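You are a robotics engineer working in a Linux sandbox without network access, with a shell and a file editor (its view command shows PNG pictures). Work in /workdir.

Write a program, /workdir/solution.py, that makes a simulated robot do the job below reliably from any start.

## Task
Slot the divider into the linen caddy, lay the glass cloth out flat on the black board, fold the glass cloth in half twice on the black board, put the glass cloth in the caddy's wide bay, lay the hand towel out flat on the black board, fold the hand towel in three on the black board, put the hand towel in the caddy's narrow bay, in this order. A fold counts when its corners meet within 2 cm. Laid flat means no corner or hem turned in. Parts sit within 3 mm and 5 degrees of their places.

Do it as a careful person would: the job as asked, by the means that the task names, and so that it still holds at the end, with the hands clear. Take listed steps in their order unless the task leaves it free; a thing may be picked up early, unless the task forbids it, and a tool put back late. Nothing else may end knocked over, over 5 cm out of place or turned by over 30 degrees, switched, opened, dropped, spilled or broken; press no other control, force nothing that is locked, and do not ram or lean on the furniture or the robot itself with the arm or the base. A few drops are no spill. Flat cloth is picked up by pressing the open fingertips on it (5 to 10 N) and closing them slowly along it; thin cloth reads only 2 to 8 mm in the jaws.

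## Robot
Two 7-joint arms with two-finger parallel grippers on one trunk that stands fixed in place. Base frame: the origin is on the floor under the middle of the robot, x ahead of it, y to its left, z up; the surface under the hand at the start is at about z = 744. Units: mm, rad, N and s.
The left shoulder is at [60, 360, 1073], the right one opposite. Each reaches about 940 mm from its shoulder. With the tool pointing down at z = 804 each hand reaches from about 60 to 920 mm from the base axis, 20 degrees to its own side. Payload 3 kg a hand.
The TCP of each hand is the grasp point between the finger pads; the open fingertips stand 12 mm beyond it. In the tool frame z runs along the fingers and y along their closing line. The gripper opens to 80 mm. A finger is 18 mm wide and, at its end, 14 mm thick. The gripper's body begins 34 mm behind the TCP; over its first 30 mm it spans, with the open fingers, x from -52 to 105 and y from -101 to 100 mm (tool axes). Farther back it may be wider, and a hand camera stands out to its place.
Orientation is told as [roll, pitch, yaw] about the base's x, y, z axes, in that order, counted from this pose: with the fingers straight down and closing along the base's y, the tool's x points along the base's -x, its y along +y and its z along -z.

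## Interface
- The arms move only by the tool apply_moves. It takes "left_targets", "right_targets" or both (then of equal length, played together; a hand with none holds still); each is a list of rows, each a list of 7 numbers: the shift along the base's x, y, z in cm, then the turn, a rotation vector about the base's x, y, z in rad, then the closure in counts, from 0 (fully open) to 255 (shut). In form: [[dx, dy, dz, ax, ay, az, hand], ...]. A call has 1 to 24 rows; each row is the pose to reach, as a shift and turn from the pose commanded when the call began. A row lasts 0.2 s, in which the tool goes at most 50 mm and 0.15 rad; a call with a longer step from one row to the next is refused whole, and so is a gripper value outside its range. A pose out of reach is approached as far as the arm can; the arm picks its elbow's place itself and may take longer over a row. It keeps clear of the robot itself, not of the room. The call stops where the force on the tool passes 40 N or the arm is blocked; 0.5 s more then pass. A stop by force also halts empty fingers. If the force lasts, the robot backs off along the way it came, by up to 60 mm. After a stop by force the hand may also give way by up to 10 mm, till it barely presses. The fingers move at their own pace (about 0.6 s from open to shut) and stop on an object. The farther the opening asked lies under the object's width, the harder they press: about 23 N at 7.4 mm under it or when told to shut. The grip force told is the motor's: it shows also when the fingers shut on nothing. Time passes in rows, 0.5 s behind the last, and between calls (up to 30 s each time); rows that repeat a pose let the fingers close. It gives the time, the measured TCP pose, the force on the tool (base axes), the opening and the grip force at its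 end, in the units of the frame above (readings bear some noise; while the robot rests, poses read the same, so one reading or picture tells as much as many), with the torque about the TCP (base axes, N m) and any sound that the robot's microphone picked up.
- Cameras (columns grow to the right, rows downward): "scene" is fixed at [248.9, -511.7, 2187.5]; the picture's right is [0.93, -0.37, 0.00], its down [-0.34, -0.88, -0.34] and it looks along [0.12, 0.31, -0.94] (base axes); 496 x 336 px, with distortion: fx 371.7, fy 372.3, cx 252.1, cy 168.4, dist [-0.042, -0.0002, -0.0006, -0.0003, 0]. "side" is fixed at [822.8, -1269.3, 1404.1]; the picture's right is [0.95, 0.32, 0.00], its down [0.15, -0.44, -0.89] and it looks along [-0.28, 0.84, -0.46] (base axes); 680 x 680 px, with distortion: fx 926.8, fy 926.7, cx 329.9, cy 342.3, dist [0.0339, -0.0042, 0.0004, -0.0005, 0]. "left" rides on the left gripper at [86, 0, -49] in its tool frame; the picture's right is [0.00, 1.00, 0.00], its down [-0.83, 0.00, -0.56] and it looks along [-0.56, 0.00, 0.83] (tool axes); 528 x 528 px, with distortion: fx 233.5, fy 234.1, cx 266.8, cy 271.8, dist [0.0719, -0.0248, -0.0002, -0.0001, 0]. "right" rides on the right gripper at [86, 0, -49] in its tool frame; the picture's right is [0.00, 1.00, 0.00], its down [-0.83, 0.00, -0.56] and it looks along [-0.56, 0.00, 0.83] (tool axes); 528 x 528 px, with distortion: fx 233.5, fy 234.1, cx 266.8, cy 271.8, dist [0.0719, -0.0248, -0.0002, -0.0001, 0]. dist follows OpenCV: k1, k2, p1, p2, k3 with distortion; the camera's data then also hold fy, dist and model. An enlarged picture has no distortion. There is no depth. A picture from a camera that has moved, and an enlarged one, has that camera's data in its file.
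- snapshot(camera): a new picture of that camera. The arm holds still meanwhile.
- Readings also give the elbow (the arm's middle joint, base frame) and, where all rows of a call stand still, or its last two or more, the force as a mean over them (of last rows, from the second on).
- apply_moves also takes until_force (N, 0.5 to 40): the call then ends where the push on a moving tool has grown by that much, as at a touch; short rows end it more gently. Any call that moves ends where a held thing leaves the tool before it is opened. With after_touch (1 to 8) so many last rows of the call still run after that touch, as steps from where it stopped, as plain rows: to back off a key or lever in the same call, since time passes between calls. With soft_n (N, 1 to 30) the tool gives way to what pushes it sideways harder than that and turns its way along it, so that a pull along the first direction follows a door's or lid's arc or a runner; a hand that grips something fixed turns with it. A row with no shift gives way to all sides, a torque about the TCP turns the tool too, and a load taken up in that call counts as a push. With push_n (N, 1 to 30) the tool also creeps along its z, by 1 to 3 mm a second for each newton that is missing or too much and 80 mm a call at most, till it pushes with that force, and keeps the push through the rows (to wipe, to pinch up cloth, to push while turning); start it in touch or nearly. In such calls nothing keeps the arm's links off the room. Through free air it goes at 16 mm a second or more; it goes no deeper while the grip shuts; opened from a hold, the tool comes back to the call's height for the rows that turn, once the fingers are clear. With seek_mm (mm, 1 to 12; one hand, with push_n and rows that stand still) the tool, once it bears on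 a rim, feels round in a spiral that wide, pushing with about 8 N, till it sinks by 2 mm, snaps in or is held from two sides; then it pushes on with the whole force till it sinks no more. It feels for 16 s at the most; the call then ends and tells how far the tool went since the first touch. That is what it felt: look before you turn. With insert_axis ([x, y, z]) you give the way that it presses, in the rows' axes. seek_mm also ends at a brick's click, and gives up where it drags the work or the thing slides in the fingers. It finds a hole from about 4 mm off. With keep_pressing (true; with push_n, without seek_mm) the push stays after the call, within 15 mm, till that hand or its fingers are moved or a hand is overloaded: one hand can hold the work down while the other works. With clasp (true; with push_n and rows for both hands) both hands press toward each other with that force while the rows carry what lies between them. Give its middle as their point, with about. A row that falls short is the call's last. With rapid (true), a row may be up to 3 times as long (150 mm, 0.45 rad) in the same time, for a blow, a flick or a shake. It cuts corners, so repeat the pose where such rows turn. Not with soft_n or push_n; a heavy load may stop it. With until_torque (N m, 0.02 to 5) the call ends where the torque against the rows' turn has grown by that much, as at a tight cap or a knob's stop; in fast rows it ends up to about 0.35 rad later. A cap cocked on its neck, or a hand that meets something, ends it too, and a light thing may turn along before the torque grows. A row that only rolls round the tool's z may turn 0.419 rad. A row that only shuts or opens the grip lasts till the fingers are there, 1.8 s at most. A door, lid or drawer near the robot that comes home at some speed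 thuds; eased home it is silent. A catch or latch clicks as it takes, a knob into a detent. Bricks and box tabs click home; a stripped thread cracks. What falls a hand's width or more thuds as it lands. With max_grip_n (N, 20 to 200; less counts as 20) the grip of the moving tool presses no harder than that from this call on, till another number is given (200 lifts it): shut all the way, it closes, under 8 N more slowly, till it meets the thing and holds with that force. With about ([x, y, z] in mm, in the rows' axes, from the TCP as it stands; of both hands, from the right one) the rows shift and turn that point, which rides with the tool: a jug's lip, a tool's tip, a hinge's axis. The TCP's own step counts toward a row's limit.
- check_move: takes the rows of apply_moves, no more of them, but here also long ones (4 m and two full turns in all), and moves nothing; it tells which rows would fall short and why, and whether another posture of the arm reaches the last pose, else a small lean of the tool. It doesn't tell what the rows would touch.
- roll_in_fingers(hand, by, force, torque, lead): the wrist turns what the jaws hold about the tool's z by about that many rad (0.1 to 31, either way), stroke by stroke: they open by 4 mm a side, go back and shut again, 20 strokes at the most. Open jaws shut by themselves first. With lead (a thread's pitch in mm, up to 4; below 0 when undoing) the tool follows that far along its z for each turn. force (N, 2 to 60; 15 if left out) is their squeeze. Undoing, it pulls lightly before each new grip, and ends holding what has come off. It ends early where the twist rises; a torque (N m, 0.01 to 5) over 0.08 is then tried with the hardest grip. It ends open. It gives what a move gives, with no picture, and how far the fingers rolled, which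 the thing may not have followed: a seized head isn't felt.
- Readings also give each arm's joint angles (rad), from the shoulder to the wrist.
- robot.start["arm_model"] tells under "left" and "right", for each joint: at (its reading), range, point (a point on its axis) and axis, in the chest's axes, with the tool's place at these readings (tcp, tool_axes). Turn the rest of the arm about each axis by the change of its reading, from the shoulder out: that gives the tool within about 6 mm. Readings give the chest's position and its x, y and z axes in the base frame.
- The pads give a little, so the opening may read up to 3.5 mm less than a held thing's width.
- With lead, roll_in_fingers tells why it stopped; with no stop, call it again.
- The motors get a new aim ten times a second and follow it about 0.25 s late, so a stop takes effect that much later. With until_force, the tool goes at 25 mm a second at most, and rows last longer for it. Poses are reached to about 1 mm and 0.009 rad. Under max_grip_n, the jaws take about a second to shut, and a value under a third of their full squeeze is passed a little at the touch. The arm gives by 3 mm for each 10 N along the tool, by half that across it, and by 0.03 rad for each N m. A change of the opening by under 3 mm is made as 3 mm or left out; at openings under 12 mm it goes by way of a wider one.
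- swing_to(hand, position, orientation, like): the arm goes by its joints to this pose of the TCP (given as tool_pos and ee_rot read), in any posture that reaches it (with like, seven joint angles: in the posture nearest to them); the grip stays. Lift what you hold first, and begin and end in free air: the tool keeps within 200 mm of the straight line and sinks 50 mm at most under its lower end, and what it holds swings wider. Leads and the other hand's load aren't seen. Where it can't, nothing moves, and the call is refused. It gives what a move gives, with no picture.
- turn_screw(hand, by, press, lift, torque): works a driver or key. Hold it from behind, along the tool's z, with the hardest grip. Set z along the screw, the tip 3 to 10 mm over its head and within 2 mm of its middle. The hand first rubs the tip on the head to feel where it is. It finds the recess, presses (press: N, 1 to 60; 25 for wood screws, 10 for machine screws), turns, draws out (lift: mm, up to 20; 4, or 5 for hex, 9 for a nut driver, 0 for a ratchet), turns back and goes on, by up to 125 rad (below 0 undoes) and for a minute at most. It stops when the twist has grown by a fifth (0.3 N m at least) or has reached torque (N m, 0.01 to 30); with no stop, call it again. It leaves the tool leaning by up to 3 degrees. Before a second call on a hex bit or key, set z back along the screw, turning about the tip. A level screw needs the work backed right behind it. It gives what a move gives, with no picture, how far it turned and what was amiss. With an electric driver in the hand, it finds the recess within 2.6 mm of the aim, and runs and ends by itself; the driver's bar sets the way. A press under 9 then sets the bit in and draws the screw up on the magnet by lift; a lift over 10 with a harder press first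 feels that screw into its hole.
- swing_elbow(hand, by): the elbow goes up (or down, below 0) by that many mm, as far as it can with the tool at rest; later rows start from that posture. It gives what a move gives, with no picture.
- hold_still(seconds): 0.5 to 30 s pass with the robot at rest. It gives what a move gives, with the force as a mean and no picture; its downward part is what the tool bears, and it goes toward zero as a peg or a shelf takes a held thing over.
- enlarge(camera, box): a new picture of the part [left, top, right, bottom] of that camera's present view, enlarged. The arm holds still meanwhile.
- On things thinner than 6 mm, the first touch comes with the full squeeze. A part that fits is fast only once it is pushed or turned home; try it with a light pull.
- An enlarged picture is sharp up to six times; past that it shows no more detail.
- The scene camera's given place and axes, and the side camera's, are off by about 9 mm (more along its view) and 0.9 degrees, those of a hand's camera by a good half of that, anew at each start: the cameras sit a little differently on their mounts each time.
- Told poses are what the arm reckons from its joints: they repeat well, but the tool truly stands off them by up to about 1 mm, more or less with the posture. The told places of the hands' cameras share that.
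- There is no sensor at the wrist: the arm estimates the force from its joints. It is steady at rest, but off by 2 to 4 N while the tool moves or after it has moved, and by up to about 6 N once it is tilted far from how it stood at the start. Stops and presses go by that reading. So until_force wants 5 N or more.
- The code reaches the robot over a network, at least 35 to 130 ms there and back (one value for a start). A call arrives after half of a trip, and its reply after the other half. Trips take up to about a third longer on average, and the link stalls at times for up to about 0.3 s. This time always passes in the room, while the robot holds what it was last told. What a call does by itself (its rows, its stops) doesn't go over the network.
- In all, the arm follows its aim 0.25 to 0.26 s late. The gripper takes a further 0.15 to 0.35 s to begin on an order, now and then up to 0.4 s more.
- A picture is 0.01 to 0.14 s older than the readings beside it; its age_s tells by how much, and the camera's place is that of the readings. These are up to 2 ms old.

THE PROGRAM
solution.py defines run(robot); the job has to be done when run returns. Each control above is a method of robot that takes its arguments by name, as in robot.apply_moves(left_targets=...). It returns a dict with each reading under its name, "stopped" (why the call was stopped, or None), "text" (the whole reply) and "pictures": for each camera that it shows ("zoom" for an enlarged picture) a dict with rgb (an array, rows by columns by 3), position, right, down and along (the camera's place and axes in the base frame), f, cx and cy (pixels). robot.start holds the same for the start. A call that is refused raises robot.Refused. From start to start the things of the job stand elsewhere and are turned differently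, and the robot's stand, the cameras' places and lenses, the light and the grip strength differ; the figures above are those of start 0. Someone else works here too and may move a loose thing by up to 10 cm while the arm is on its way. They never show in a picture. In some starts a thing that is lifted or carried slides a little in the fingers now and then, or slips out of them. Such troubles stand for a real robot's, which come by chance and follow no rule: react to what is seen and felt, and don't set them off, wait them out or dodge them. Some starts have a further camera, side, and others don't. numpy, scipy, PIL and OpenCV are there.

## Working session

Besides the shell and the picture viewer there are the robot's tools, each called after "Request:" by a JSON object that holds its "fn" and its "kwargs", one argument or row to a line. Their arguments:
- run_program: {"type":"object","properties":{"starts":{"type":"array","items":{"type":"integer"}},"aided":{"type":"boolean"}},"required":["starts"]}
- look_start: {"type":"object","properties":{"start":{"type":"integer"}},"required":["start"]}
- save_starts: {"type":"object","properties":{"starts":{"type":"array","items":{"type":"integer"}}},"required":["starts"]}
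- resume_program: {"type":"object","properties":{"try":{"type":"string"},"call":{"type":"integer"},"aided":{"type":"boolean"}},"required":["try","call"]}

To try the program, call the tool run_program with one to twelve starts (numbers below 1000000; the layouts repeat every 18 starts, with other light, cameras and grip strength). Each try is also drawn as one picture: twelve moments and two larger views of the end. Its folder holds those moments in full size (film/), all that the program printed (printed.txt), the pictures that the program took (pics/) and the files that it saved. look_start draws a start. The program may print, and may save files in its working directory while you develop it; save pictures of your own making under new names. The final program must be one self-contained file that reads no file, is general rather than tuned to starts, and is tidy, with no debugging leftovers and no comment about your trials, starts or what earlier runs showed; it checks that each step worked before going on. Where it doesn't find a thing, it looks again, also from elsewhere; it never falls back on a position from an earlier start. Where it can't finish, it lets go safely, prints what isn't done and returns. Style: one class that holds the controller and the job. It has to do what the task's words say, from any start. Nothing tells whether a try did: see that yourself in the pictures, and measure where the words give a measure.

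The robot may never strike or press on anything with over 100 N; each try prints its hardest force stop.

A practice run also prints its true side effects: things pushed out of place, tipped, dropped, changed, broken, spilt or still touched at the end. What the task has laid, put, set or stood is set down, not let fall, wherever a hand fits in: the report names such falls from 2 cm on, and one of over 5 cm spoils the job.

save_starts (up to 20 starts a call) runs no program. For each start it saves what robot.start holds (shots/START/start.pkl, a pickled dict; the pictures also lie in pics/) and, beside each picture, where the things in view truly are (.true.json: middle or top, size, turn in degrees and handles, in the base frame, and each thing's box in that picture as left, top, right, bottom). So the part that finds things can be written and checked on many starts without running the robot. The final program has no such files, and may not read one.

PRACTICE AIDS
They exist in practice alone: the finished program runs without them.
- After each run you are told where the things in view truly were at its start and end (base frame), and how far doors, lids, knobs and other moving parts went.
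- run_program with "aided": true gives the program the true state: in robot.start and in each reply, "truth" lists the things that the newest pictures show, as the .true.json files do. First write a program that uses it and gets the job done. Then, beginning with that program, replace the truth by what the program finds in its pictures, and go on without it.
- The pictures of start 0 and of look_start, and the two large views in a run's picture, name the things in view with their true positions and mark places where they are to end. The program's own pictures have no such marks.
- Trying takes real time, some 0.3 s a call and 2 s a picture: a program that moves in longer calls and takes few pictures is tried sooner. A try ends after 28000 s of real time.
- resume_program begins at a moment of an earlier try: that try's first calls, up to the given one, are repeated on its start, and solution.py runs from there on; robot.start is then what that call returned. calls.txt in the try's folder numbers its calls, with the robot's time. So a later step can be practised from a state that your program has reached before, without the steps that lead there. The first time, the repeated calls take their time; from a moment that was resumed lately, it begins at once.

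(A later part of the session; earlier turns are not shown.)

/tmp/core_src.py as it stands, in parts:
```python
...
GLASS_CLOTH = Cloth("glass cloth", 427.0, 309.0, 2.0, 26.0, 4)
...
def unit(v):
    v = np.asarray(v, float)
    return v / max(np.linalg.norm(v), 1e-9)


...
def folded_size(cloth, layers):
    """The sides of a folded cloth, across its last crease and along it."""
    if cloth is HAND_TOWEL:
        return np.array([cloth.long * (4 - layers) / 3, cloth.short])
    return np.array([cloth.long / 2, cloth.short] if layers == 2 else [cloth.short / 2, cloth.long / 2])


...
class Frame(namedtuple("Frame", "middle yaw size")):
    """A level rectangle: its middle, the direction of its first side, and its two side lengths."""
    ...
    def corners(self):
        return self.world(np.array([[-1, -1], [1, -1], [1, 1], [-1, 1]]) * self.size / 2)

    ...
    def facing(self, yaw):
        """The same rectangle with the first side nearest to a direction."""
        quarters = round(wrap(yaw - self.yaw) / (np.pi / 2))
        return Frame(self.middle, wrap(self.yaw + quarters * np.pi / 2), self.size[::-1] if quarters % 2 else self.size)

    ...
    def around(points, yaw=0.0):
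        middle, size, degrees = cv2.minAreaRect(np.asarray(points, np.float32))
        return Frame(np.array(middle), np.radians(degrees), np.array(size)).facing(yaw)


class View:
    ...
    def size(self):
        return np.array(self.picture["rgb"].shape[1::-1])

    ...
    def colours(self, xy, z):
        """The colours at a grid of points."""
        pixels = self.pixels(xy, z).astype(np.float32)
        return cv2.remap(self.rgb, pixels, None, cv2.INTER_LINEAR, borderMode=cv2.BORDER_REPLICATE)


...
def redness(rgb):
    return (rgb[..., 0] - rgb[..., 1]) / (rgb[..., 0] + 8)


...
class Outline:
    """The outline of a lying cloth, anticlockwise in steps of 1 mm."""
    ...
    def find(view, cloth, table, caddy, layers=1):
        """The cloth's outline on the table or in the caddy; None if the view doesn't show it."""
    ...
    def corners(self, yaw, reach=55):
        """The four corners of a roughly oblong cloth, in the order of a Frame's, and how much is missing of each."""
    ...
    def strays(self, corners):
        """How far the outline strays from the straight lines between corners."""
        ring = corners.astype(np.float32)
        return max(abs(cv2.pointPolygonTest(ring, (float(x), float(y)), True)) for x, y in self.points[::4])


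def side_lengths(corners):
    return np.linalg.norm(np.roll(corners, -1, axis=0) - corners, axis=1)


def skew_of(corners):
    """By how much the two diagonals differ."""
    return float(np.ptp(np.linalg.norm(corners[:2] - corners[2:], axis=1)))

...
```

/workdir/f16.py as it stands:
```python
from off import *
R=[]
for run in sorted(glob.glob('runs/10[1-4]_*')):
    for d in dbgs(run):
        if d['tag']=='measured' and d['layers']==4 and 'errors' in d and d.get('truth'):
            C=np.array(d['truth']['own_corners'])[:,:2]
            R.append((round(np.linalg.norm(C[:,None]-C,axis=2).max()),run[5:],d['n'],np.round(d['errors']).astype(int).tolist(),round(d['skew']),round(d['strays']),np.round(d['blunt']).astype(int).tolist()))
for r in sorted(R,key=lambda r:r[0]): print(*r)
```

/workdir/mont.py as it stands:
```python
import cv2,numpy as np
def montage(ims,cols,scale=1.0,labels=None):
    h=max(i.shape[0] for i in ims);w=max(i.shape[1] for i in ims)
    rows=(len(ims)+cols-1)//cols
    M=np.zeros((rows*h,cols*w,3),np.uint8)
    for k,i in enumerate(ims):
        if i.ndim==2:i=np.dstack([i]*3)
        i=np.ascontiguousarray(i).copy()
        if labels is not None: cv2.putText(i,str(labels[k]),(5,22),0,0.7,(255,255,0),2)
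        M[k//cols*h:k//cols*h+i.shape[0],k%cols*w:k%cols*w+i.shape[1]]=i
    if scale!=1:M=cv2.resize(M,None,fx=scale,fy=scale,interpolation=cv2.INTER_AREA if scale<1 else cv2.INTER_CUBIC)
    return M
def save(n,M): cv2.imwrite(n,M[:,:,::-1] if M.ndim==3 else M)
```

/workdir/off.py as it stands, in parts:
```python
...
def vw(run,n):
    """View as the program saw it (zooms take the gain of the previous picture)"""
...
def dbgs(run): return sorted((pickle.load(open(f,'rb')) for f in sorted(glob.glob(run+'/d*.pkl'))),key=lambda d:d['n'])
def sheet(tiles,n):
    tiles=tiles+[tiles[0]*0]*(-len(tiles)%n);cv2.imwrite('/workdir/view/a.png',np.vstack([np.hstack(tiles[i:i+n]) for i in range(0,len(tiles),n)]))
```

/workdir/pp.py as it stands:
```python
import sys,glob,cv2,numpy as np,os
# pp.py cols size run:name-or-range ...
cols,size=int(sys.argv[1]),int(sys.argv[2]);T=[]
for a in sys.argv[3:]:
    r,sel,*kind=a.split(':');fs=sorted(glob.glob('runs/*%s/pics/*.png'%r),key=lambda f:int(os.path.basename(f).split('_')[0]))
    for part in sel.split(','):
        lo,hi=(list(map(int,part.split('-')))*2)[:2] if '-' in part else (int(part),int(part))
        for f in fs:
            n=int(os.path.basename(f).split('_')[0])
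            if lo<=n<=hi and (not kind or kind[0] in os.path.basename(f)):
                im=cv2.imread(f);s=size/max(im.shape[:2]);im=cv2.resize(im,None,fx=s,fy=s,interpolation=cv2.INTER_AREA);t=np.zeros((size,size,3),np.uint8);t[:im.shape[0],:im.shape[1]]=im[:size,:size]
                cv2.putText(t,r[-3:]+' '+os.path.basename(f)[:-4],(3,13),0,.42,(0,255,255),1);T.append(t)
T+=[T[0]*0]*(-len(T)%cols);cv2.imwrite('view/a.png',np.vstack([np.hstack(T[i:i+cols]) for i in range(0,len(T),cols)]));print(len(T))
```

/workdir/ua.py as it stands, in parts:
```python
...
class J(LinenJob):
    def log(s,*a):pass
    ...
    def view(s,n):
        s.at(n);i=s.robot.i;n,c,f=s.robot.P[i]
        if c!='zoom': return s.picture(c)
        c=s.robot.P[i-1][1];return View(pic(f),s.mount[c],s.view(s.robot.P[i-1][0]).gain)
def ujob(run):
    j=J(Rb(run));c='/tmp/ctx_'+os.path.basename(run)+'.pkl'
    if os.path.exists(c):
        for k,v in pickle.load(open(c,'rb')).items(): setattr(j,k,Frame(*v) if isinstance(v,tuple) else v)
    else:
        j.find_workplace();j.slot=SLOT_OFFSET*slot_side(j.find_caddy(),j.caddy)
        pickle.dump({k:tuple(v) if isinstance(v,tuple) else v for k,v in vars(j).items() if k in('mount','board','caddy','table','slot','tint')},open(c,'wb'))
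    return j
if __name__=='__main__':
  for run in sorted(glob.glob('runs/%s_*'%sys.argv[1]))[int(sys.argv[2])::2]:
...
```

```bash
cd /workdir && sed -i "s/'errors' in d and/'skew' in d and 'blunt' in d and/" f16.py && python3 f16.py; rm -f view/a.png; python3 pp.py 5 310 105_start155:201,212-222,232 105_start152:856,866-878,889,572,582-592,602 105_start144:296,306-316,328
```

```text
5 102_start114 622 [3, 6, 0, 1] 2 4 3
6 104_start112 320 [4, -1, 3, 9] 3 3 [2, 1, 2, 2]
7 102_start114 414 [1, 10, -4, 2] 2 3 4
7 103_start140 442 [5, -2, 1, 1] 2 3 4
9 104_start109 249 [8, 1, 1, 8] 2 4 [3, 4, 2, 3]
9 104_start142 278 [2, 2, 1, 12] 1 4 [2, 5, 2, 2]
10 102_start124 352 [6, 1, -2, 6] 2 4 2
11 102_start108 498 [7, 8, 1, -2] 4 3 4
11 102_start122 198 [4, 8, 1, 3] 2 6 8
11 104_start115 168 [6, 1, 3, 9] 0 4 [2, 4, 1, 2]
13 102_start113 710 [6, 6, 2, 2] 4 5 8
13 103_start126 222 [3, 5, 1, 6] 0 5 7
14 103_start117 514 [6, 0, 1, 4] 2 3 3
14 104_start111 188 [1, -2, -15, 0] 9 16 [3, 1, 0, 0]
15 102_start118 322 [4, 8, -1, -4] 6 8 2
15 103_start119 262 [3, 0, 2, 7] 1 4 4
15 103_start120 429 [1, -2, -2, 6] 4 3 2
15 103_start136 494 [10, -1, -2, 7] 1 9 5
16 104_start121 217 [4, -1, -1, 11] 1 4 [1, 3, 2, 2]
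17 102_start116 233 [1, 4, 0, -1] 4 3 4
17 102_start123 307 [5, 11, 2, -1] 1 5 7
19 102_start109 256 [7, 3, -3, 9] 2 6 5
21 102_start108 285 [9, 10, -2, -5] 0 4 5
21 102_start113 377 [4, 5, 5, 3] 3 6 6
21 103_start136 250 [3, 1, 0, 6] 6 4 2
21 104_start136 342 [6, 3, -1, 8] 6 4 [2, 7, 1, 2]
22 102_start112 248 [5, -2, 0, 6] 2 4 2
22 103_start125 578 [13, -2, -2, 7] 3 5 6
22 104_start129 199 [9, 3, -1, 1] 3 5 [3, 6, 5, 1]
23 103_start115 702 [0, 5, 3, 7] 4 3 3
24 102_start111 450 [16, -11, 1, 10] 7 8 5
24 102_start121 236 [6, -2, 0, 8] 3 4 5
24 104_start122 342 [2, 2, 0, 3] 3 5 [7, 0, 1, 2]
26 102_start111 230 [12, -13, 0, 3] 2 11 6
27 103_start141 302 [6, 0, -2, 4] 1 7 5
30 102_start113 394 [-12, 13, -4, 7] 3 8 7
50 103_start110 346 [-4, 3, -2, 7] 17 7 7
20
```

View /workdir/view/a.png

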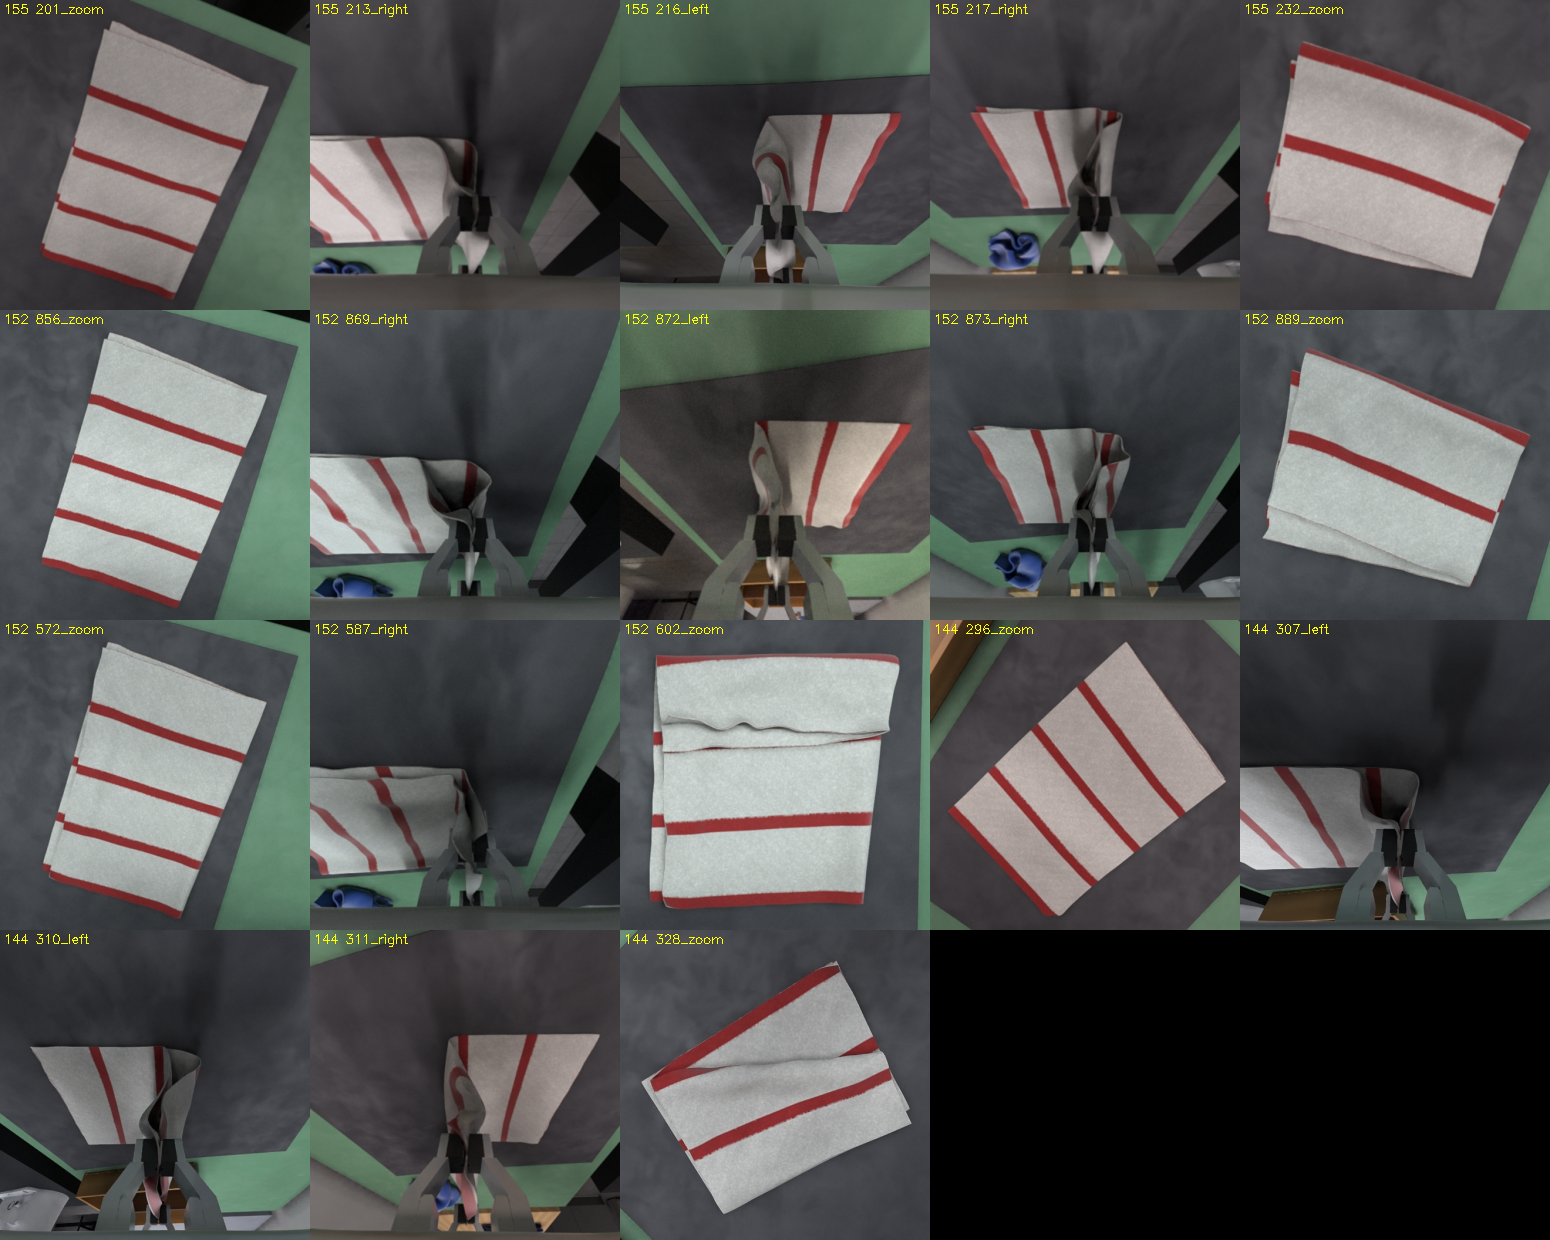

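```bash
cd /workdir && python3 - <<'EOF'
import glob,re,collections,numpy as np
B=collections.defaultdict(list)
for f in glob.glob('runs/*/log.txt'):
    m=re.findall(r'^\[(\d+) (\d+)\|(\d+)\]',open(f).read(),re.M)
    if len(m)>2:
        a,b=map(lambda x:list(map(int,x)),(m[0],m[-1]))
        if b[1]-a[1]>150: B[f.split('/')[1].split('_')[0]].append((b[2]-a[2])/(b[1]-a[1]))
print('; '.join('%s n=%d %.1f-%.1f'%(k,len(v),min(v),max(v)) for k,v in sorted(B.items())))
EOF
cat > f17.py <<'EOF'
from off import *
for run in sorted(glob.glob('runs/10[2-4]_*')):
    way=None
    for d in dbgs(run):
        if d['tag']=='measured' and d['layers']==2 and d.get('truth'): C2=np.array(d['truth']['own_corners'])
        if d['tag']=='fold down': way=d['way'];held=np.array(d['truth']['own_corners'])
        if d['tag']=='measured' and d['layers']==4 and way is not None and 'errors' in d:
            C=np.array(d['truth']['own_corners']);mv=np.linalg.norm((C-C2)[:,:2],axis=1);o=np.argsort(mv);x=C[:,:2]@way
            print(run[5:],d['n'],np.round(d['errors'][::2]).astype(int),'stay',(x[o[:2]]-x[o[:2]].mean()).round().astype(int),'moved',np.sort(x[o[2:]]-x[o[:2]].mean()).round().astype(int));way=None
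EOF
python3 f17.py
```

```text
006 n=10 3.8-5.2; 012 n=10 1.6-5.0; 022 n=12 3.7-6.5; 024 n=1 3.6-3.6; 043 n=1 3.3-3.3; 044 n=1 4.2-4.2; 081 n=12 1.7-3.8; 082 n=9 2.6-2.9; 091 n=12 3.3-4.1; 097 n=1 4.0-4.0; 099 n=12 2.7-3.9; 101 n=12 1.6-3.2; 102 n=12 2.7-3.0; 103 n=12 2.2-2.7; 104 n=12 3.7-4.7
102_start108 285 [ 9 -2] stay [-3  3] moved [-3 15]
102_start108 498 [7 1] stay [ 3 -3] moved [-8  0]
102_start109 256 [ 7 -3] stay [ 7 -7] moved [ 3 10]
102_start111 230 [12  0] stay [ 10 -10] moved [ 3 10]
102_start111 450 [16  1] stay [ 4 -4] moved [-5 14]
102_start112 248 [5 0] stay [-4  4] moved [-16   0]
102_start113 377 [4 5] stay [ 2 -2] moved [-5  1]
102_start113 710 [6 2] stay [ 2 -2] moved [ 4 10]
102_start114 414 [ 1 -4] stay [0 0] moved [-2  0]
102_start114 622 [3 0] stay [ 1 -1] moved [-2  2]
102_start116 233 [1 0] stay [-2  2] moved [-14   1]
102_start118 322 [ 4 -1] stay [-1  1] moved [-4 10]
102_start121 236 [6 0] stay [ 4 -4] moved [-20  -6]
102_start122 198 [4 1] stay [-1  1] moved [-4  5]
102_start123 307 [5 2] stay [-5  5] moved [-9  6]
102_start124 352 [ 6 -2] stay [0 0] moved [-7  3]
103_start110 346 [-4 -2] stay [ 7 -7] moved [12 13]
103_start115 702 [0 3] stay [0 0] moved [-21  -1]
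103_start117 514 [6 1] stay [0 0] moved [-3  4]
103_start119 262 [3 2] stay [ 5 -5] moved [5 9]
103_start120 429 [ 1 -2] stay [0 0] moved [-14   1]
103_start125 578 [13 -2] stay [ 2 -2] moved [-7 14]
103_start126 222 [3 1] stay [ 1 -1] moved [-2 -1]
103_start136 250 [3 0] stay [ 4 -4] moved [4 7]
103_start136 494 [10 -2] stay [ 4 -4] moved [ 1 10]
103_start140 442 [5 1] stay [ 2 -2] moved [-3  4]
103_start141 302 [ 6 -2] stay [-1  1] moved [-20   4]
104_start109 249 [8 1] stay [ 4 -4] moved [-4  1]
104_start111 188 [  1 -15] stay [ 2 -2] moved [-9  0]
104_start112 320 [4 3] stay [-1  1] moved [-2  3]
104_start115 168 [6 3] stay [-2  2] moved [4 9]
104_start121 217 [ 4 -1] stay [ 4 -4] moved [6 7]
104_start122 342 [2 0] stay [ 1 -1] moved [-8 -2]
104_start129 199 [ 9 -1] stay [ 4 -4] moved [-3 11]
104_start136 342 [ 6 -1] stay [ 8 -8] moved [7 7]
104_start142 278 [2 1] stay [0 0] moved [6 8]
```

```bash
cd /workdir && cat > pc.py <<'EOF'
from off import *
def packets(pat=('runs/099_*','runs/10[1-4]_*')):
    R=[]
    for run in sorted(sum((glob.glob(p) for p in pat),[])):
        fresh=False
        for d in dbgs(run):
            if d['tag']=='fold down': fresh=True
            if d['tag']=='measured' and d['layers']==4 and fresh and d.get('truth'):
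                fresh=False
                try: v,p=vw(run,d['n'])
                except Exception: continue
                e=p['extra'];o=Outline.find(v,GLASS_CLOTH,Frame(*e['table']),Frame(*e['caddy']),4);C=np.array(d['truth']['own_corners'],float)
                fr=Frame.around(o.points);fr=fr.facing(fr.yaw+np.pi/2*np.argmin(fr.size));K=o.corners(fr.yaw)[0];size=folded_size(GLASS_CLOTH,4)
                er=side_lengths(K).reshape(2,2)-size;rej=np.any(er<(-6,-11)) or np.any(er>(8,.065*size[1])) or max(skew_of(K),o.strays(K))>12
                k=np.argmin(np.linalg.norm(K-C[:,:2].mean(0),axis=1))
                R.append(dict(err=np.linalg.norm(C[:,None,:2]-C[:,:2],axis=2).max(),name=run[5:].replace('_start','/')+':%d'%d['n'],o=o,K=K,k=k,C=C,rej=rej))
    return sorted(R,key=lambda r:r['err'])
if __name__=='__main__':
    T=[]
    for r in packets():
        if r['rej']: continue
        K,k,o=r['K'],r['k'],r['o'];a,b=unit(K[k^1]-K[k]),unit(K[3-k]-K[k]);t=np.arange(-15,75,.4)
        g=K[k]+t[:,None,None]*a+t[:,None]*b;c=o.view.colours(g,o.z);m=np.percentile(c[...,1],85);im=np.clip((c[...,::-1]/m-.25)*290,0,255).astype(np.uint8).copy()
        for p in r['C']:
            q=np.linalg.solve(np.array([a,b]).T,p[:2]-K[k]);cv2.circle(im,tuple(((q+15)/.4)[::-1].astype(int).tolist()),2,(255,0,0),-1)
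        cv2.putText(im,'%s e%.0f'%(r['name'],r['err']),(3,12),0,.42,(0,255,255),1);T.append(im)
    sheet(T,7)
EOF
rm -f view/a.png; python3 pc.py
```

```text
(no output)
```

View /workdir/view/a.png

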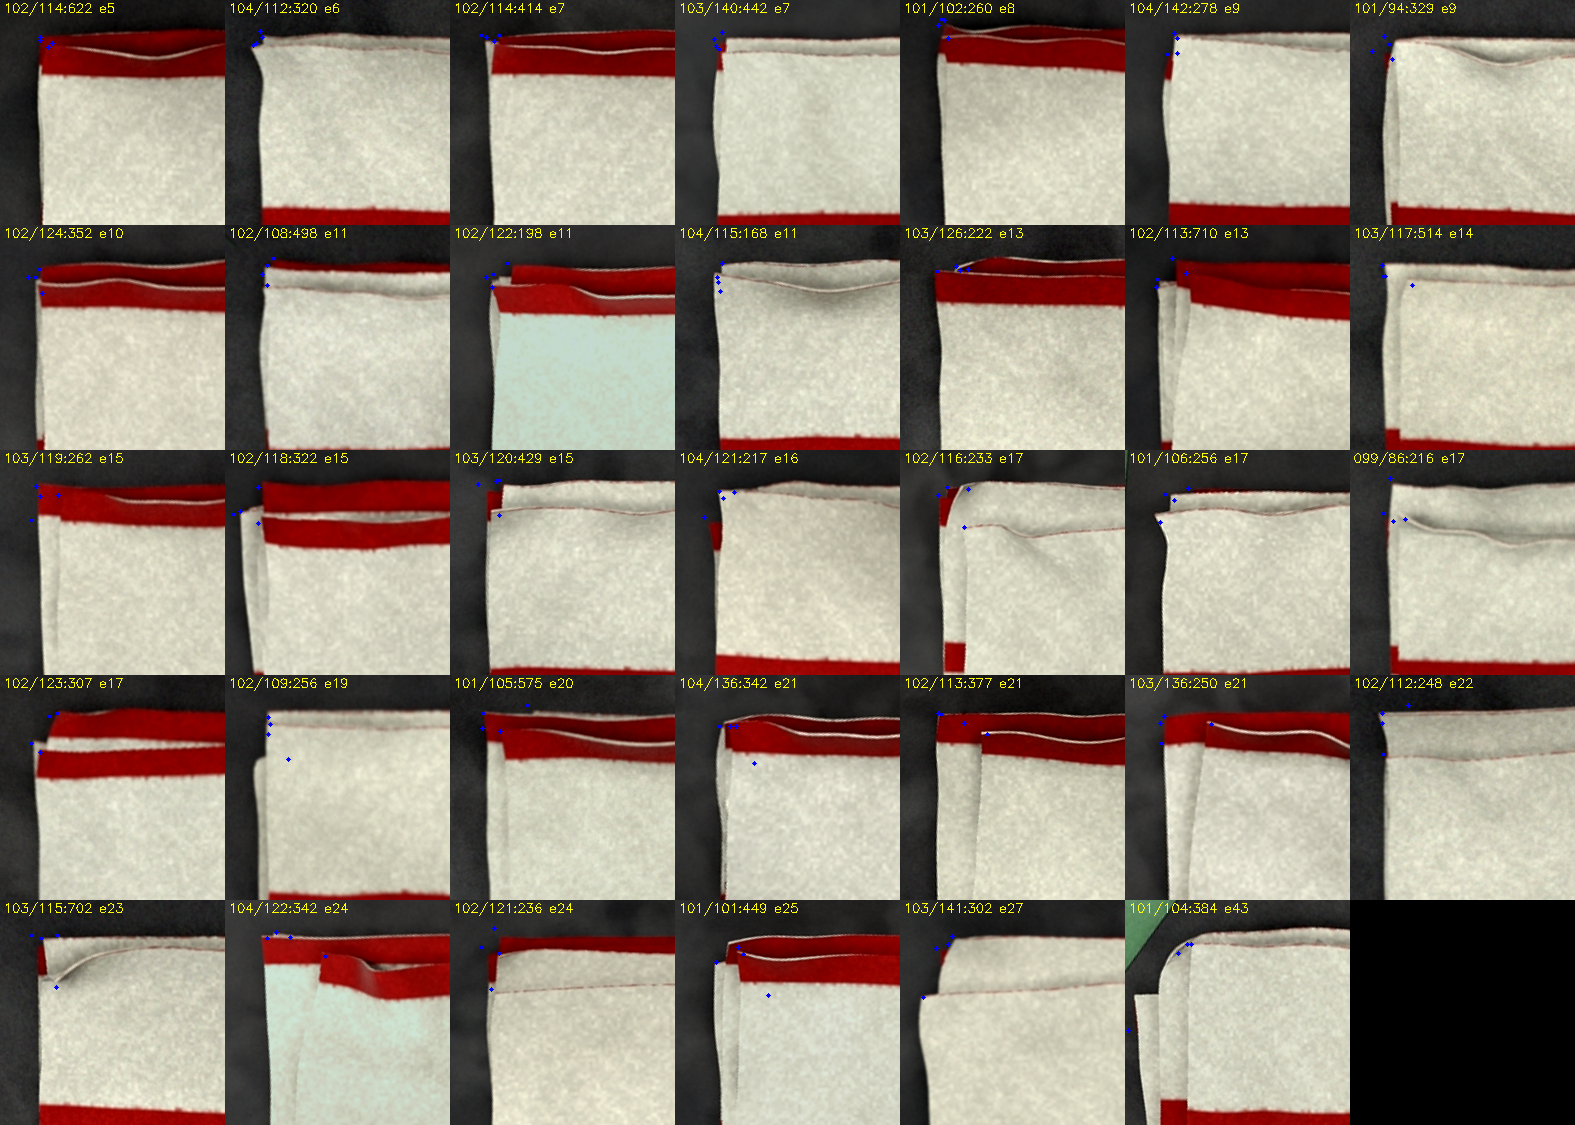

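```bash
cd /workdir && cat > t25.py <<'EOF'
from pc import *
import ua
STRIPE=11.5
def hem_depth(o,corner,along,inward,thr,r0=20.,r1=44.):
    runs,depths=np.arange(r0,r1),np.arange(-6.,42.,.5);found=[]
    E=[]
    for slant in np.linspace(-.3,.3,7):
        grid=corner+runs[:,None,None]*along+(depths+slant*(runs[:,None]-runs[0]))[...,None]*inward
        c=o.view.colours(grid,o.z)
        E.append(np.abs(np.median(ndimage.gaussian_filter1d(np.log(c[...,2]+8),1.5,axis=1,order=2),axis=0)))
        if abs(slant)<.01: red=np.median(redness(c),axis=0)
    E=np.max(E,axis=0);pk=np.flatnonzero((E>thr)&(E==ndimage.maximum_filter1d(E,13)))
    if not len(pk): return 0,0,0,0
    i=pk[-1];isred=red[max(i-14,0):max(i-4,1)].max()>.3
    return depths[i]-STRIPE*isred,int(isred),round(E[i]*1e3),round(E[min(i+10,len(E)-4):-3].max()*1e3)
R=[r for r in packets() if not r['rej']]
for s,n,C in((144,775,None),(145,512,None),(146,399,None),(146,584,None),(148,309,None),(149,292,None),(150,404,None),(151,252,None),(152,271,None),(152,1291,None),(154,223,None),(155,536,None),(147,292,None),(155,232,None)):
    j=ua.ujob('runs/105_start%d'%s);o=Outline.find(j.view(n),GLASS_CLOTH,j.table,j.caddy,4);fr=Frame.around(o.points);fr=fr.facing(fr.yaw+np.pi/2*np.argmin(fr.size))
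    R.append(dict(err=-1,name='%d:%d'%(s,n),o=o,K=o.corners(fr.yaw)[0],k=None))
thr=float(sys.argv[1])
for r in R:
    K,o=r['K'],r['o'];out=[]
    for k in range(4) if r['k'] is None else [r['k']]:
        a,b=unit(K[k^1]-K[k]),unit(K[3-k]-K[k]);L,S=hem_depth(o,K[k],b,a,thr),hem_depth(o,K[k],a,b,thr,26.,56.)
        out.append('%4.0f'%np.hypot(max(L[0],0),max(S[0],0))+(' L%s S%s'%(np.array(L),np.array(S)) if r['k'] is not None else ' (%.0f %.0f)'%(L[0],S[0])))
    t=''
    if r['k'] is not None: t=np.linalg.solve(np.array([a,b]).T,(r['C'][np.argmax(r['C'][:,2]),:2]-K[k])).round()
    print(r['name'],'e%.0f'%r['err'],*out,t)
EOF
python3 t25.py 0.005
```

```text
102/114:622 e5    3 L[ 3.  1. 89.  9.] S[ 0.  0. 74. 10.] [4. 5.]
104/112:320 e6    0 L[-2.5  0.  58.  26. ] S[-2.  0. 76.  3.] [ 3. -4.]
102/114:414 e7    2 L[ 2.  1. 93. 12.] S[ 0.  0. 75.  5.] [-1.  5.]
103/140:442 e7    6 L[-0.5  0.  77.  28. ] S[ 5.5  0.  10.   3. ] [5. 3.]
101/102:260 e8    0 L[-2.5  1.  81.  32. ] S[ 0.5  0.  82.   7. ] [0. 4.]
104/142:278 e9    0 L[-2.5  0.  59.  24. ] S[-1.  0. 76. 11.] [0. 6.]
101/94:329 e9    0 L[-1.  0. 71. 21.] S[-2.5  0.  76.  15. ] [3. 1.]
102/124:352 e10   10 L[ 5.  1. 77. 11.] S[8.5 0.  5.  3. ] [13.  2.]
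102/108:498 e11   11 L[11.  0. 29.  6.] S[-3.5  0.  74.   9. ] [9. 2.]
102/122:198 e11    8 L[ 8.  1. 80.  6.] S[ 0.  0. 69. 23.] [10.  2.]
104/115:168 e11    7 L[ 6.5  0.  32.   4. ] S[ 1.5  0.  80.   7. ] [6. 2.]
103/126:222 e13    4 L[ 4.  1. 89. 16.] S[ 0.  0. 87.  9.] [3. 9.]
102/113:710 e13   10 L[ 4.  1. 80. 36.] S[9.5 0.  8.  4. ] [ 7. -2.]
103/117:514 e14    0 L[ 0.  0. 63. 21.] S[-3.  0. 67. 11.] [ 9. 10.]
103/119:262 e15    9 L[ 0.5  1.  73.  25. ] S[ 9.  0. 10.  3.] [-1. -0.]
102/118:322 e15   12 L[11.5  1.  77.  10. ] S[ 0.  0. 10.  5.] [14. -2.]
103/120:429 e15    8 L[ 8.  0. 31.  4.] S[-1.5  0.  77.   6. ] [11.  5.]
104/121:217 e16    0 L[-2.  0. 61. 20.] S[ 0.  0. 62. 13.] [2. 9.]
102/116:233 e17   23 L[21.  0.  5.  3.] S[10.5  0.  12.   3. ] [ 1. 12.]
101/106:256 e17   14 L[14.  0.  8.  3.] S[-1.  0. 99. 28.] [14. -1.]
099/86:216 e17   16 L[15.5  0.  24.  11. ] S[-0.5  0.  64.   6. ] [13.  7.]
102/123:307 e17   13 L[13.  1. 78. 17.] S[-2.5  0.  81.  19. ] [16.  1.]
102/109:256 e19    0 L[-2.  0. 44. 19.] S[-4.5  0.  64.  15. ] [9. 3.]
101/105:575 e20    9 L[ 5.5  1.  79.  13. ] S[7. 0. 9. 4.] [8. 5.]
104/136:342 e21    4 L[ 4.  1. 82. 15.] S[ 0.5  0.  69.  18. ] [6. 9.]
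102/113:377 e21   17 L[ 3.5  1.  87.  20. ] S[17.  0. 19.  4.] [ 9. 20.]
103/136:250 e21   14 L[ 1.5  1.  93.  30. ] S[13.5  0.  16.   5. ] [ 5. 19.]
102/112:248 e22   18 L[18.  0. 18.  6.] S[-2.5  0.  59.  15. ] [ 1. -2.]
103/115:702 e23    8 L[ 7.5  0.  11.   4. ] S[-0.5  0.  69.   8. ] [20.  7.]
104/122:342 e24    5 L[ 4.5  1.  74.   7. ] S[ 1.5  0.  78.   4. ] [ 8. 25.]
102/121:236 e24   20 L[20.  0. 22.  3.] S[-2.5  0.  58.  15. ] [6. 5.]
101/101:449 e25   12 L[ 5.5  1.  94.  11. ] S[11.  0. 12.  3.] [ 4. 10.]
103/141:302 e27   22 L[22.  0. 18.  4.] S[-6.  0.  5.  3.] [24. -6.]
101/104:384 e43   14 L[9. 0. 6. 4.] S[11.  0. 13.  3.] [6. 6.]
144:775 e-1    0 (-1 0)    2 (-6 2)    0 (-8 -0)    8 (8 -2) 
145:512 e-1    2 (-0 2)    8 (0 8)    0 (-0 -2)    0 (-5 -0) 
146:399 e-1    0 (-1 0)    9 (-3 9)    0 (-8 -0)    2 (2 -6) 
146:584 e-1    0 (0 0)    2 (-6 2)    0 (-7 -0)    0 (-4 -2) 
148:309 e-1    0 (-2 0)    2 (-4 2)    1 (1 -0)    0 (-2 -2) 
149:292 e-1    1 (0 1)    0 (-5 0)    0 (-5 0)    1 (1 -1) 
150:404 e-1    2 (2 0)    0 (-7 0)    0 (-5 -0)    0 (-9 -2) 
151:252 e-1    2 (-2 2)    2 (2 -0)    1 (1 -0)    4 (-2 4) 
152:271 e-1   10 (-3 10)   11 (4 10)    4 (4 0)    1 (-2 1) 
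152:1291 e-1   10 (-4 10)   20 (20 -4)   11 (10 0)    2 (-6 2) 
154:223 e-1    2 (2 0)    0 (-0 -0)    0 (-1 -1)   16 (14 8) 
155:536 e-1    0 (-1 -1)    0 (0 -1)    0 (-1 -0)    0 (-4 0) 
147:292 e-1    0 (-9 0)    1 (-1 1)    9 (-4 9)    0 (-8 -0) 
155:232 e-1    0 (-2 -1)   16 (16 5)    0 (-2 0)    2 (-4 2) 
```

```bash
cd /workdir && python3 - <<'EOF'
s=open('t25.py').read()
a=s.index('def hem_depth');b=s.index('R=[r for')
s=s[:a]+'''def hem_depth(o,corner,along,inward,thr,r0,r1,to):
    runs,depths,slants=np.arange(r0,r1),np.arange(-6.,44.,.5),np.linspace(-.35,.35,15)
    grid=corner+runs[:,None,None]*along+(depths+slants[:,None,None]*(runs[:,None]-runs.mean()))[...,None]*inward
    c=np.array([o.view.colours(g,o.z) for g in grid])
    E=np.abs(np.median(ndimage.gaussian_filter1d(np.log(c[...,2]+8),1.5,order=2),axis=1));e=E.max(axis=0)
    pk=np.flatnonzero((e>thr)&(e==ndimage.maximum_filter1d(e,13)))
    if not len(pk): return 0,0
    i=pk[-1];k=E[:,i].argmax();isred=np.median(redness(c[k,:,max(i-14,0):max(i-4,1)]),axis=0).max()>.3
    return max(depths[i]-slants[k]*(runs.mean()-to)-STRIPE*isred,0),round(e[i]*1e3)
'''+s[b:s.index('thr=float')]+'''
KK={'144:775':3,'145:512':1,'146:399':1,'152:271':1,'152:1291':1,'154:223':3,'147:292':2,'155:232':1}
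for r in R:
    K,o=r['K'],r['o'];out=[];k=KK.get(r['name'],0) if r['k'] is None else r['k']
    a,b=unit(K[k^1]-K[k]),unit(K[3-k]-K[k])
    for thr,r0,r1,to in((.007,20,44,16),(.007,24,48,12),(.007,24,48,20),(.009,18,36,14)):
        L,S=hem_depth(o,K[k],b,a,thr,r0,r1,to),hem_depth(o,K[k],a,b,thr,r0,r1,to)
        out.append('| %3.0f (%2.0f %2.0f; %3d %3d)'%(np.hypot(L[0],S[0]),L[0],S[0],L[1],S[1]))
    print('%-12s'%r['name'],'e%2.0f'%r['err'],*out)
'''
open('t26.py','w').write(s)
EOF
python3 t26.py
```

```text
102/114:622  e 5 |   2 ( 2  0;  92  96) |   2 ( 2  0;  90  96) |   2 ( 2  0;  90  96) |   3 ( 3  0;  91 100)
104/112:320  e 6 |   0 ( 0  0;  58  76) |   0 ( 0  0;  57  75) |   0 ( 0  0;  57  75) |   0 ( 0  0;  63  77)
102/114:414  e 7 |   1 ( 1  0;  94  77) |   1 ( 1  0;  96  77) |   1 ( 1  0;  96  77) |   2 ( 2  0;  94  78)
103/140:442  e 7 |   4 ( 4  1;  29  72) |   5 ( 5  1;  30  72) |   5 ( 5  1;  30  72) |   6 ( 6  0;  27  78)
101/102:260  e 8 |   0 ( 0  0;  87  85) |   0 ( 0  0;  84  84) |   0 ( 0  0;  84  84) |   0 ( 0  0;  86  84)
104/142:278  e 9 |   0 ( 0  0;  64  73) |   0 ( 0  0;  67  73) |   0 ( 0  0;  67  73) |   0 ( 0  0;  59  78)
101/94:329   e 9 |   0 ( 0  0;  41  79) |   4 ( 0  4;  44  17) |   4 ( 1  4;  44  17) |   0 ( 0  0;  67  79)
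102/124:352  e10 |   5 ( 5  0;  77  57) |   5 ( 5  0;  74  59) |   5 ( 5  0;  74  59) |   5 ( 5  0;  79  60)
102/108:498  e11 |  10 (10  0;  33  74) |  10 (10  0;  30  73) |  10 (10  0;  30  73) |  10 (10  0;  29  80)
102/122:198  e11 |   7 ( 7  0;  82  74) |   8 ( 8  0;  80  69) |   8 ( 8  1;  80  69) |   8 ( 8  0;  83  77)
104/115:168  e11 |   6 ( 6  0;  34  87) |   8 ( 8  0;  40  90) |   8 ( 8  1;  40  90) |   6 ( 6  0;  25  88)
103/126:222  e13 |   4 ( 4  0;  89  89) |   4 ( 4  0;  86  92) |   4 ( 4  0;  86  92) |   4 ( 4  0;  88  88)
102/113:710  e13 |  11 ( 4 10;  84  10) |  13 ( 3 12;  88  11) |  12 ( 5 11;  88  11) |  11 ( 4 11;  87  14)
103/117:514  e14 |   7 ( 7  3;  25  12) |   7 ( 6  4;  21  12) |   8 ( 7  4;  21  12) |   8 ( 6  4;  28  12)
103/119:262  e15 |   8 ( 1  8;  77  11) |   9 ( 1  9;  77  11) |   9 ( 1  9;  77  11) |   8 ( 0  8;  76  11)
102/118:322  e15 |  12 (12  0;  77  12) |  11 (11  0;  77  13) |  11 (11  0;  77  13) |  12 (12  0;  80  15)
103/120:429  e15 |   8 ( 8  0;  31  72) |   7 ( 7  0;  32  74) |   7 ( 7  0;  32  74) |   8 ( 8  0;  31  72)
104/121:217  e16 |   0 ( 0  0;  62  61) |   0 ( 0  0;  66  62) |   0 ( 0  0;  66  62) |   3 ( 0  3;  67  64)
102/116:233  e17 |  17 (14 10;  15  10) |  24 (20 12;  12  13) |  23 (20 12;  12  13) |  14 (14  0;  16  83)
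101/106:256  e17 |   7 ( 7  2;  37  97) |   7 ( 6  3;  36  96) |   7 ( 7  2;  36  96) |   1 ( 0  1;  38  96)
099/86:216   e17 |  15 (15  0;  23  64) |  15 (15  0;  21  68) |  15 (15  0;  21  68) |  15 (15  0;  29  70)
102/123:307  e17 |  14 (14  0;  81  81) |  13 (13  0;  78  83) |  13 (13  0;  78  83) |  14 (14  0;  80  85)
102/109:256  e19 |   7 ( 7  0;  12  68) |   6 ( 6  0;  14  66) |   7 ( 7  0;  14  66) |   6 ( 6  0;  14  70)
101/105:575  e20 |   8 ( 6  6;  79   8) |   8 ( 6  6;  79   9) |   8 ( 6  6;  79   9) |   6 ( 6  0;  77  80)
104/136:342  e21 |   3 ( 3  0;  93  69) |   3 ( 3  0;  88  70) |   3 ( 3  0;  88  70) |  10 ( 3  9;  91  12)
102/113:377  e21 |  18 ( 3 17;  89  22) |  19 ( 4 18;  86  21) |  18 ( 4 18;  86  21) |  18 ( 4 17;  98  25)
103/136:250  e21 |  16 ( 1 16;  96  14) |  16 ( 1 16;  95  15) |  15 ( 2 15;  95  15) |  16 ( 1 16; 103  16)
102/112:248  e22 |  19 (19  0;  18  59) |  19 (19  0;  18  61) |  19 (19  0;  18  61) |  17 (17  0;  19  57)
103/115:702  e23 |   0 ( 0  0;  70  75) |   0 ( 0  0;  71  74) |   0 ( 0  0;  71  74) |  10 (10  0;  18  78)
104/122:342  e24 |   4 ( 4  0;  70  79) |   3 ( 3  0;  71  84) |   4 ( 4  0;  71  84) |   4 ( 4  0;  75  85)
102/121:236  e24 |  21 (21  0;  25  60) |  21 (21  0;  26  58) |  21 (21  0;  26  58) |  21 (21  0;  23  62)
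101/101:449  e25 |  12 ( 6 11;  94  10) |  12 ( 6 11;  94  11) |  12 ( 6 11;  94  11) |  11 ( 6 10;  92   9)
103/141:302  e27 |  22 (22  0;  23   0) |  22 (22  0;  21   0) |  22 (22  0;  21   0) |  22 (22  0;  20   9)
101/104:384  e43 |  11 ( 0 11;  84  13) |  11 ( 2 11;  28  13) |  11 ( 2 11;  28  13) |  11 ( 0 11;  83  14)
144:775      e-1 |   8 ( 8  0;  23  65) |   7 ( 7  0;  17  68) |   8 ( 8  0;  17  68) |   7 ( 7  0;  25  58)
145:512      e-1 |   6 ( 0  6;  77  13) |   5 ( 0  5;  81  10) |   6 ( 0  6;  81  10) |   0 ( 0  0;  70  72)
146:399      e-1 |   1 ( 0  1;  89  97) |   0 ( 0  0;  86  98) |   0 ( 0  0;  86  98) |   0 ( 0  0;  86 102)
146:584      e-1 |   0 ( 0  0;  52  91) |   0 ( 0  0;  12  91) |   2 ( 2  0;  12  91) |   0 ( 0  0;  53  99)
148:309      e-1 |   0 ( 0  0;  56  77) |   0 ( 0  0;  51  77) |   0 ( 0  0;  51  77) |   0 ( 0  0;  57  71)
149:292      e-1 |   1 ( 1  0; 113  94) |   4 ( 4  0;  21  98) |   4 ( 4  0;  21  98) |   1 ( 1  0; 149  94)
150:404      e-1 |   2 ( 2  0; 137  96) |   0 ( 0  0;  13  99) |   0 ( 0  0;  13  99) |   2 ( 2  0; 138  94)
151:252      e-1 |   1 ( 0  1;  87  94) |   1 ( 0  1;  89  92) |   1 ( 0  1;  89  92) |   0 ( 0  0;  82  98)
152:271      e-1 |   5 ( 5  0;  83  77) |   3 ( 3  0;  79  74) |   4 ( 4  0;  79  74) |   5 ( 5  0;  80  75)
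152:1291     e-1 |  21 (21  0;  25  35) |  21 (21  0;  25  24) |  20 (20  0;  25  24) |  20 (20  0;  26 100)
154:223      e-1 |  16 (13 10;  72   8) |  17 (13 12;  75   8) |  17 (14 10;  75   8) |  16 (14  8;  74  75)
155:536      e-1 |   0 ( 0  0;  61  67) |   0 ( 0  0;  66  67) |   0 ( 0  0;  66  67) |   0 ( 0  0;  67  67)
147:292      e-1 |   0 ( 0  0;  99  87) |   0 ( 0  0;  94  87) |   0 ( 0  0;  94  87) |   0 ( 0  0; 100  94)
155:232      e-1 |  15 (15  0;  14  70) |  16 (16  0;  14   8) |  16 (16  0;  14   8) |  14 (14  0;  15  83)
```

```bash
cd /workdir && ls && wc -l src/*.py solution.py && cat mk.sh && cat exp/e21.py && diff -r src src_b105 && echo same
```

```text
__pycache__
a1.py
a_tmp.py
calls.py
cs.py
ctx.py
e1.py
e2.py
exp
f1.py
f10.py
f11.py
f12.py
f13.py
f14.py
f15.py
f16.py
f17.py
f2.py
f3.py
f4.py
f5.py
f6.py
f7.py
f8.py
f9.py
fd.py
final.py
fs.py
hg.py
l.sh
lastp.sh
lg.sh
lib.py
me.py
mk.sh
mont.py
nf.py
nips.py
nt.py
nz.py
off.py
ov.py
pc.py
pics
pk.py
pl.py
pp.py
pv.py
runs
rv.py
sd.py
shots
show.py
sm.py
solution.py
src
src_b101
src_b102
src_b103
src_b104
src_b105
src_b29
src_b43
src_b47
src_b63
src_b82
src_b91
src_b92
src_b99
src_v1
st.py
start0
sub.py
t1.py
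t10.py
t11.py
t12.py
t13.py
t14.py
t15.py
t16.py
t17.py
t18.py
t19.py
t2.py
t20.py
t21.py
t22.py
t23.py
t24.py
t25.py
t26.py
t3.py
t4.py
t5.py
t6.py
t7.py
t8.py
t9.py
ta.py
tc.py
tx.py
ua.py
v.sh
view
   191 src/a_head.py
   313 src/b1_view.py
   200 src/b2_cloth.py
   304 src/c_motion.py
   131 src/d_look.py
   169 src/d_z_divider.py
    72 src/dev.py
   187 src/e_pinch.py
   320 src/f_spread.py
   203 src/g_fold.py
   111 src/h_stow.py
    45 src/i_job.py
     4 src/z_run.py
  2133 solution.py
  4383 total
#!/bin/bash
# mk.sh exp  -> dev build ; mk.sh -> final
cd /workdir
if [ -n "$1" ]; then cat src/[a-y]*_*.py src/dev.py exp/ctx.py exp/$1.py > solution.py; else python3 final.py; fi
python3 -m py_compile solution.py; date
VAR=0
CAP[0]=3400
class Exp(Dev):
    sidepics=();tries=16;rounds=3;leeway=80
    def main(s):
        s.work()
same
```

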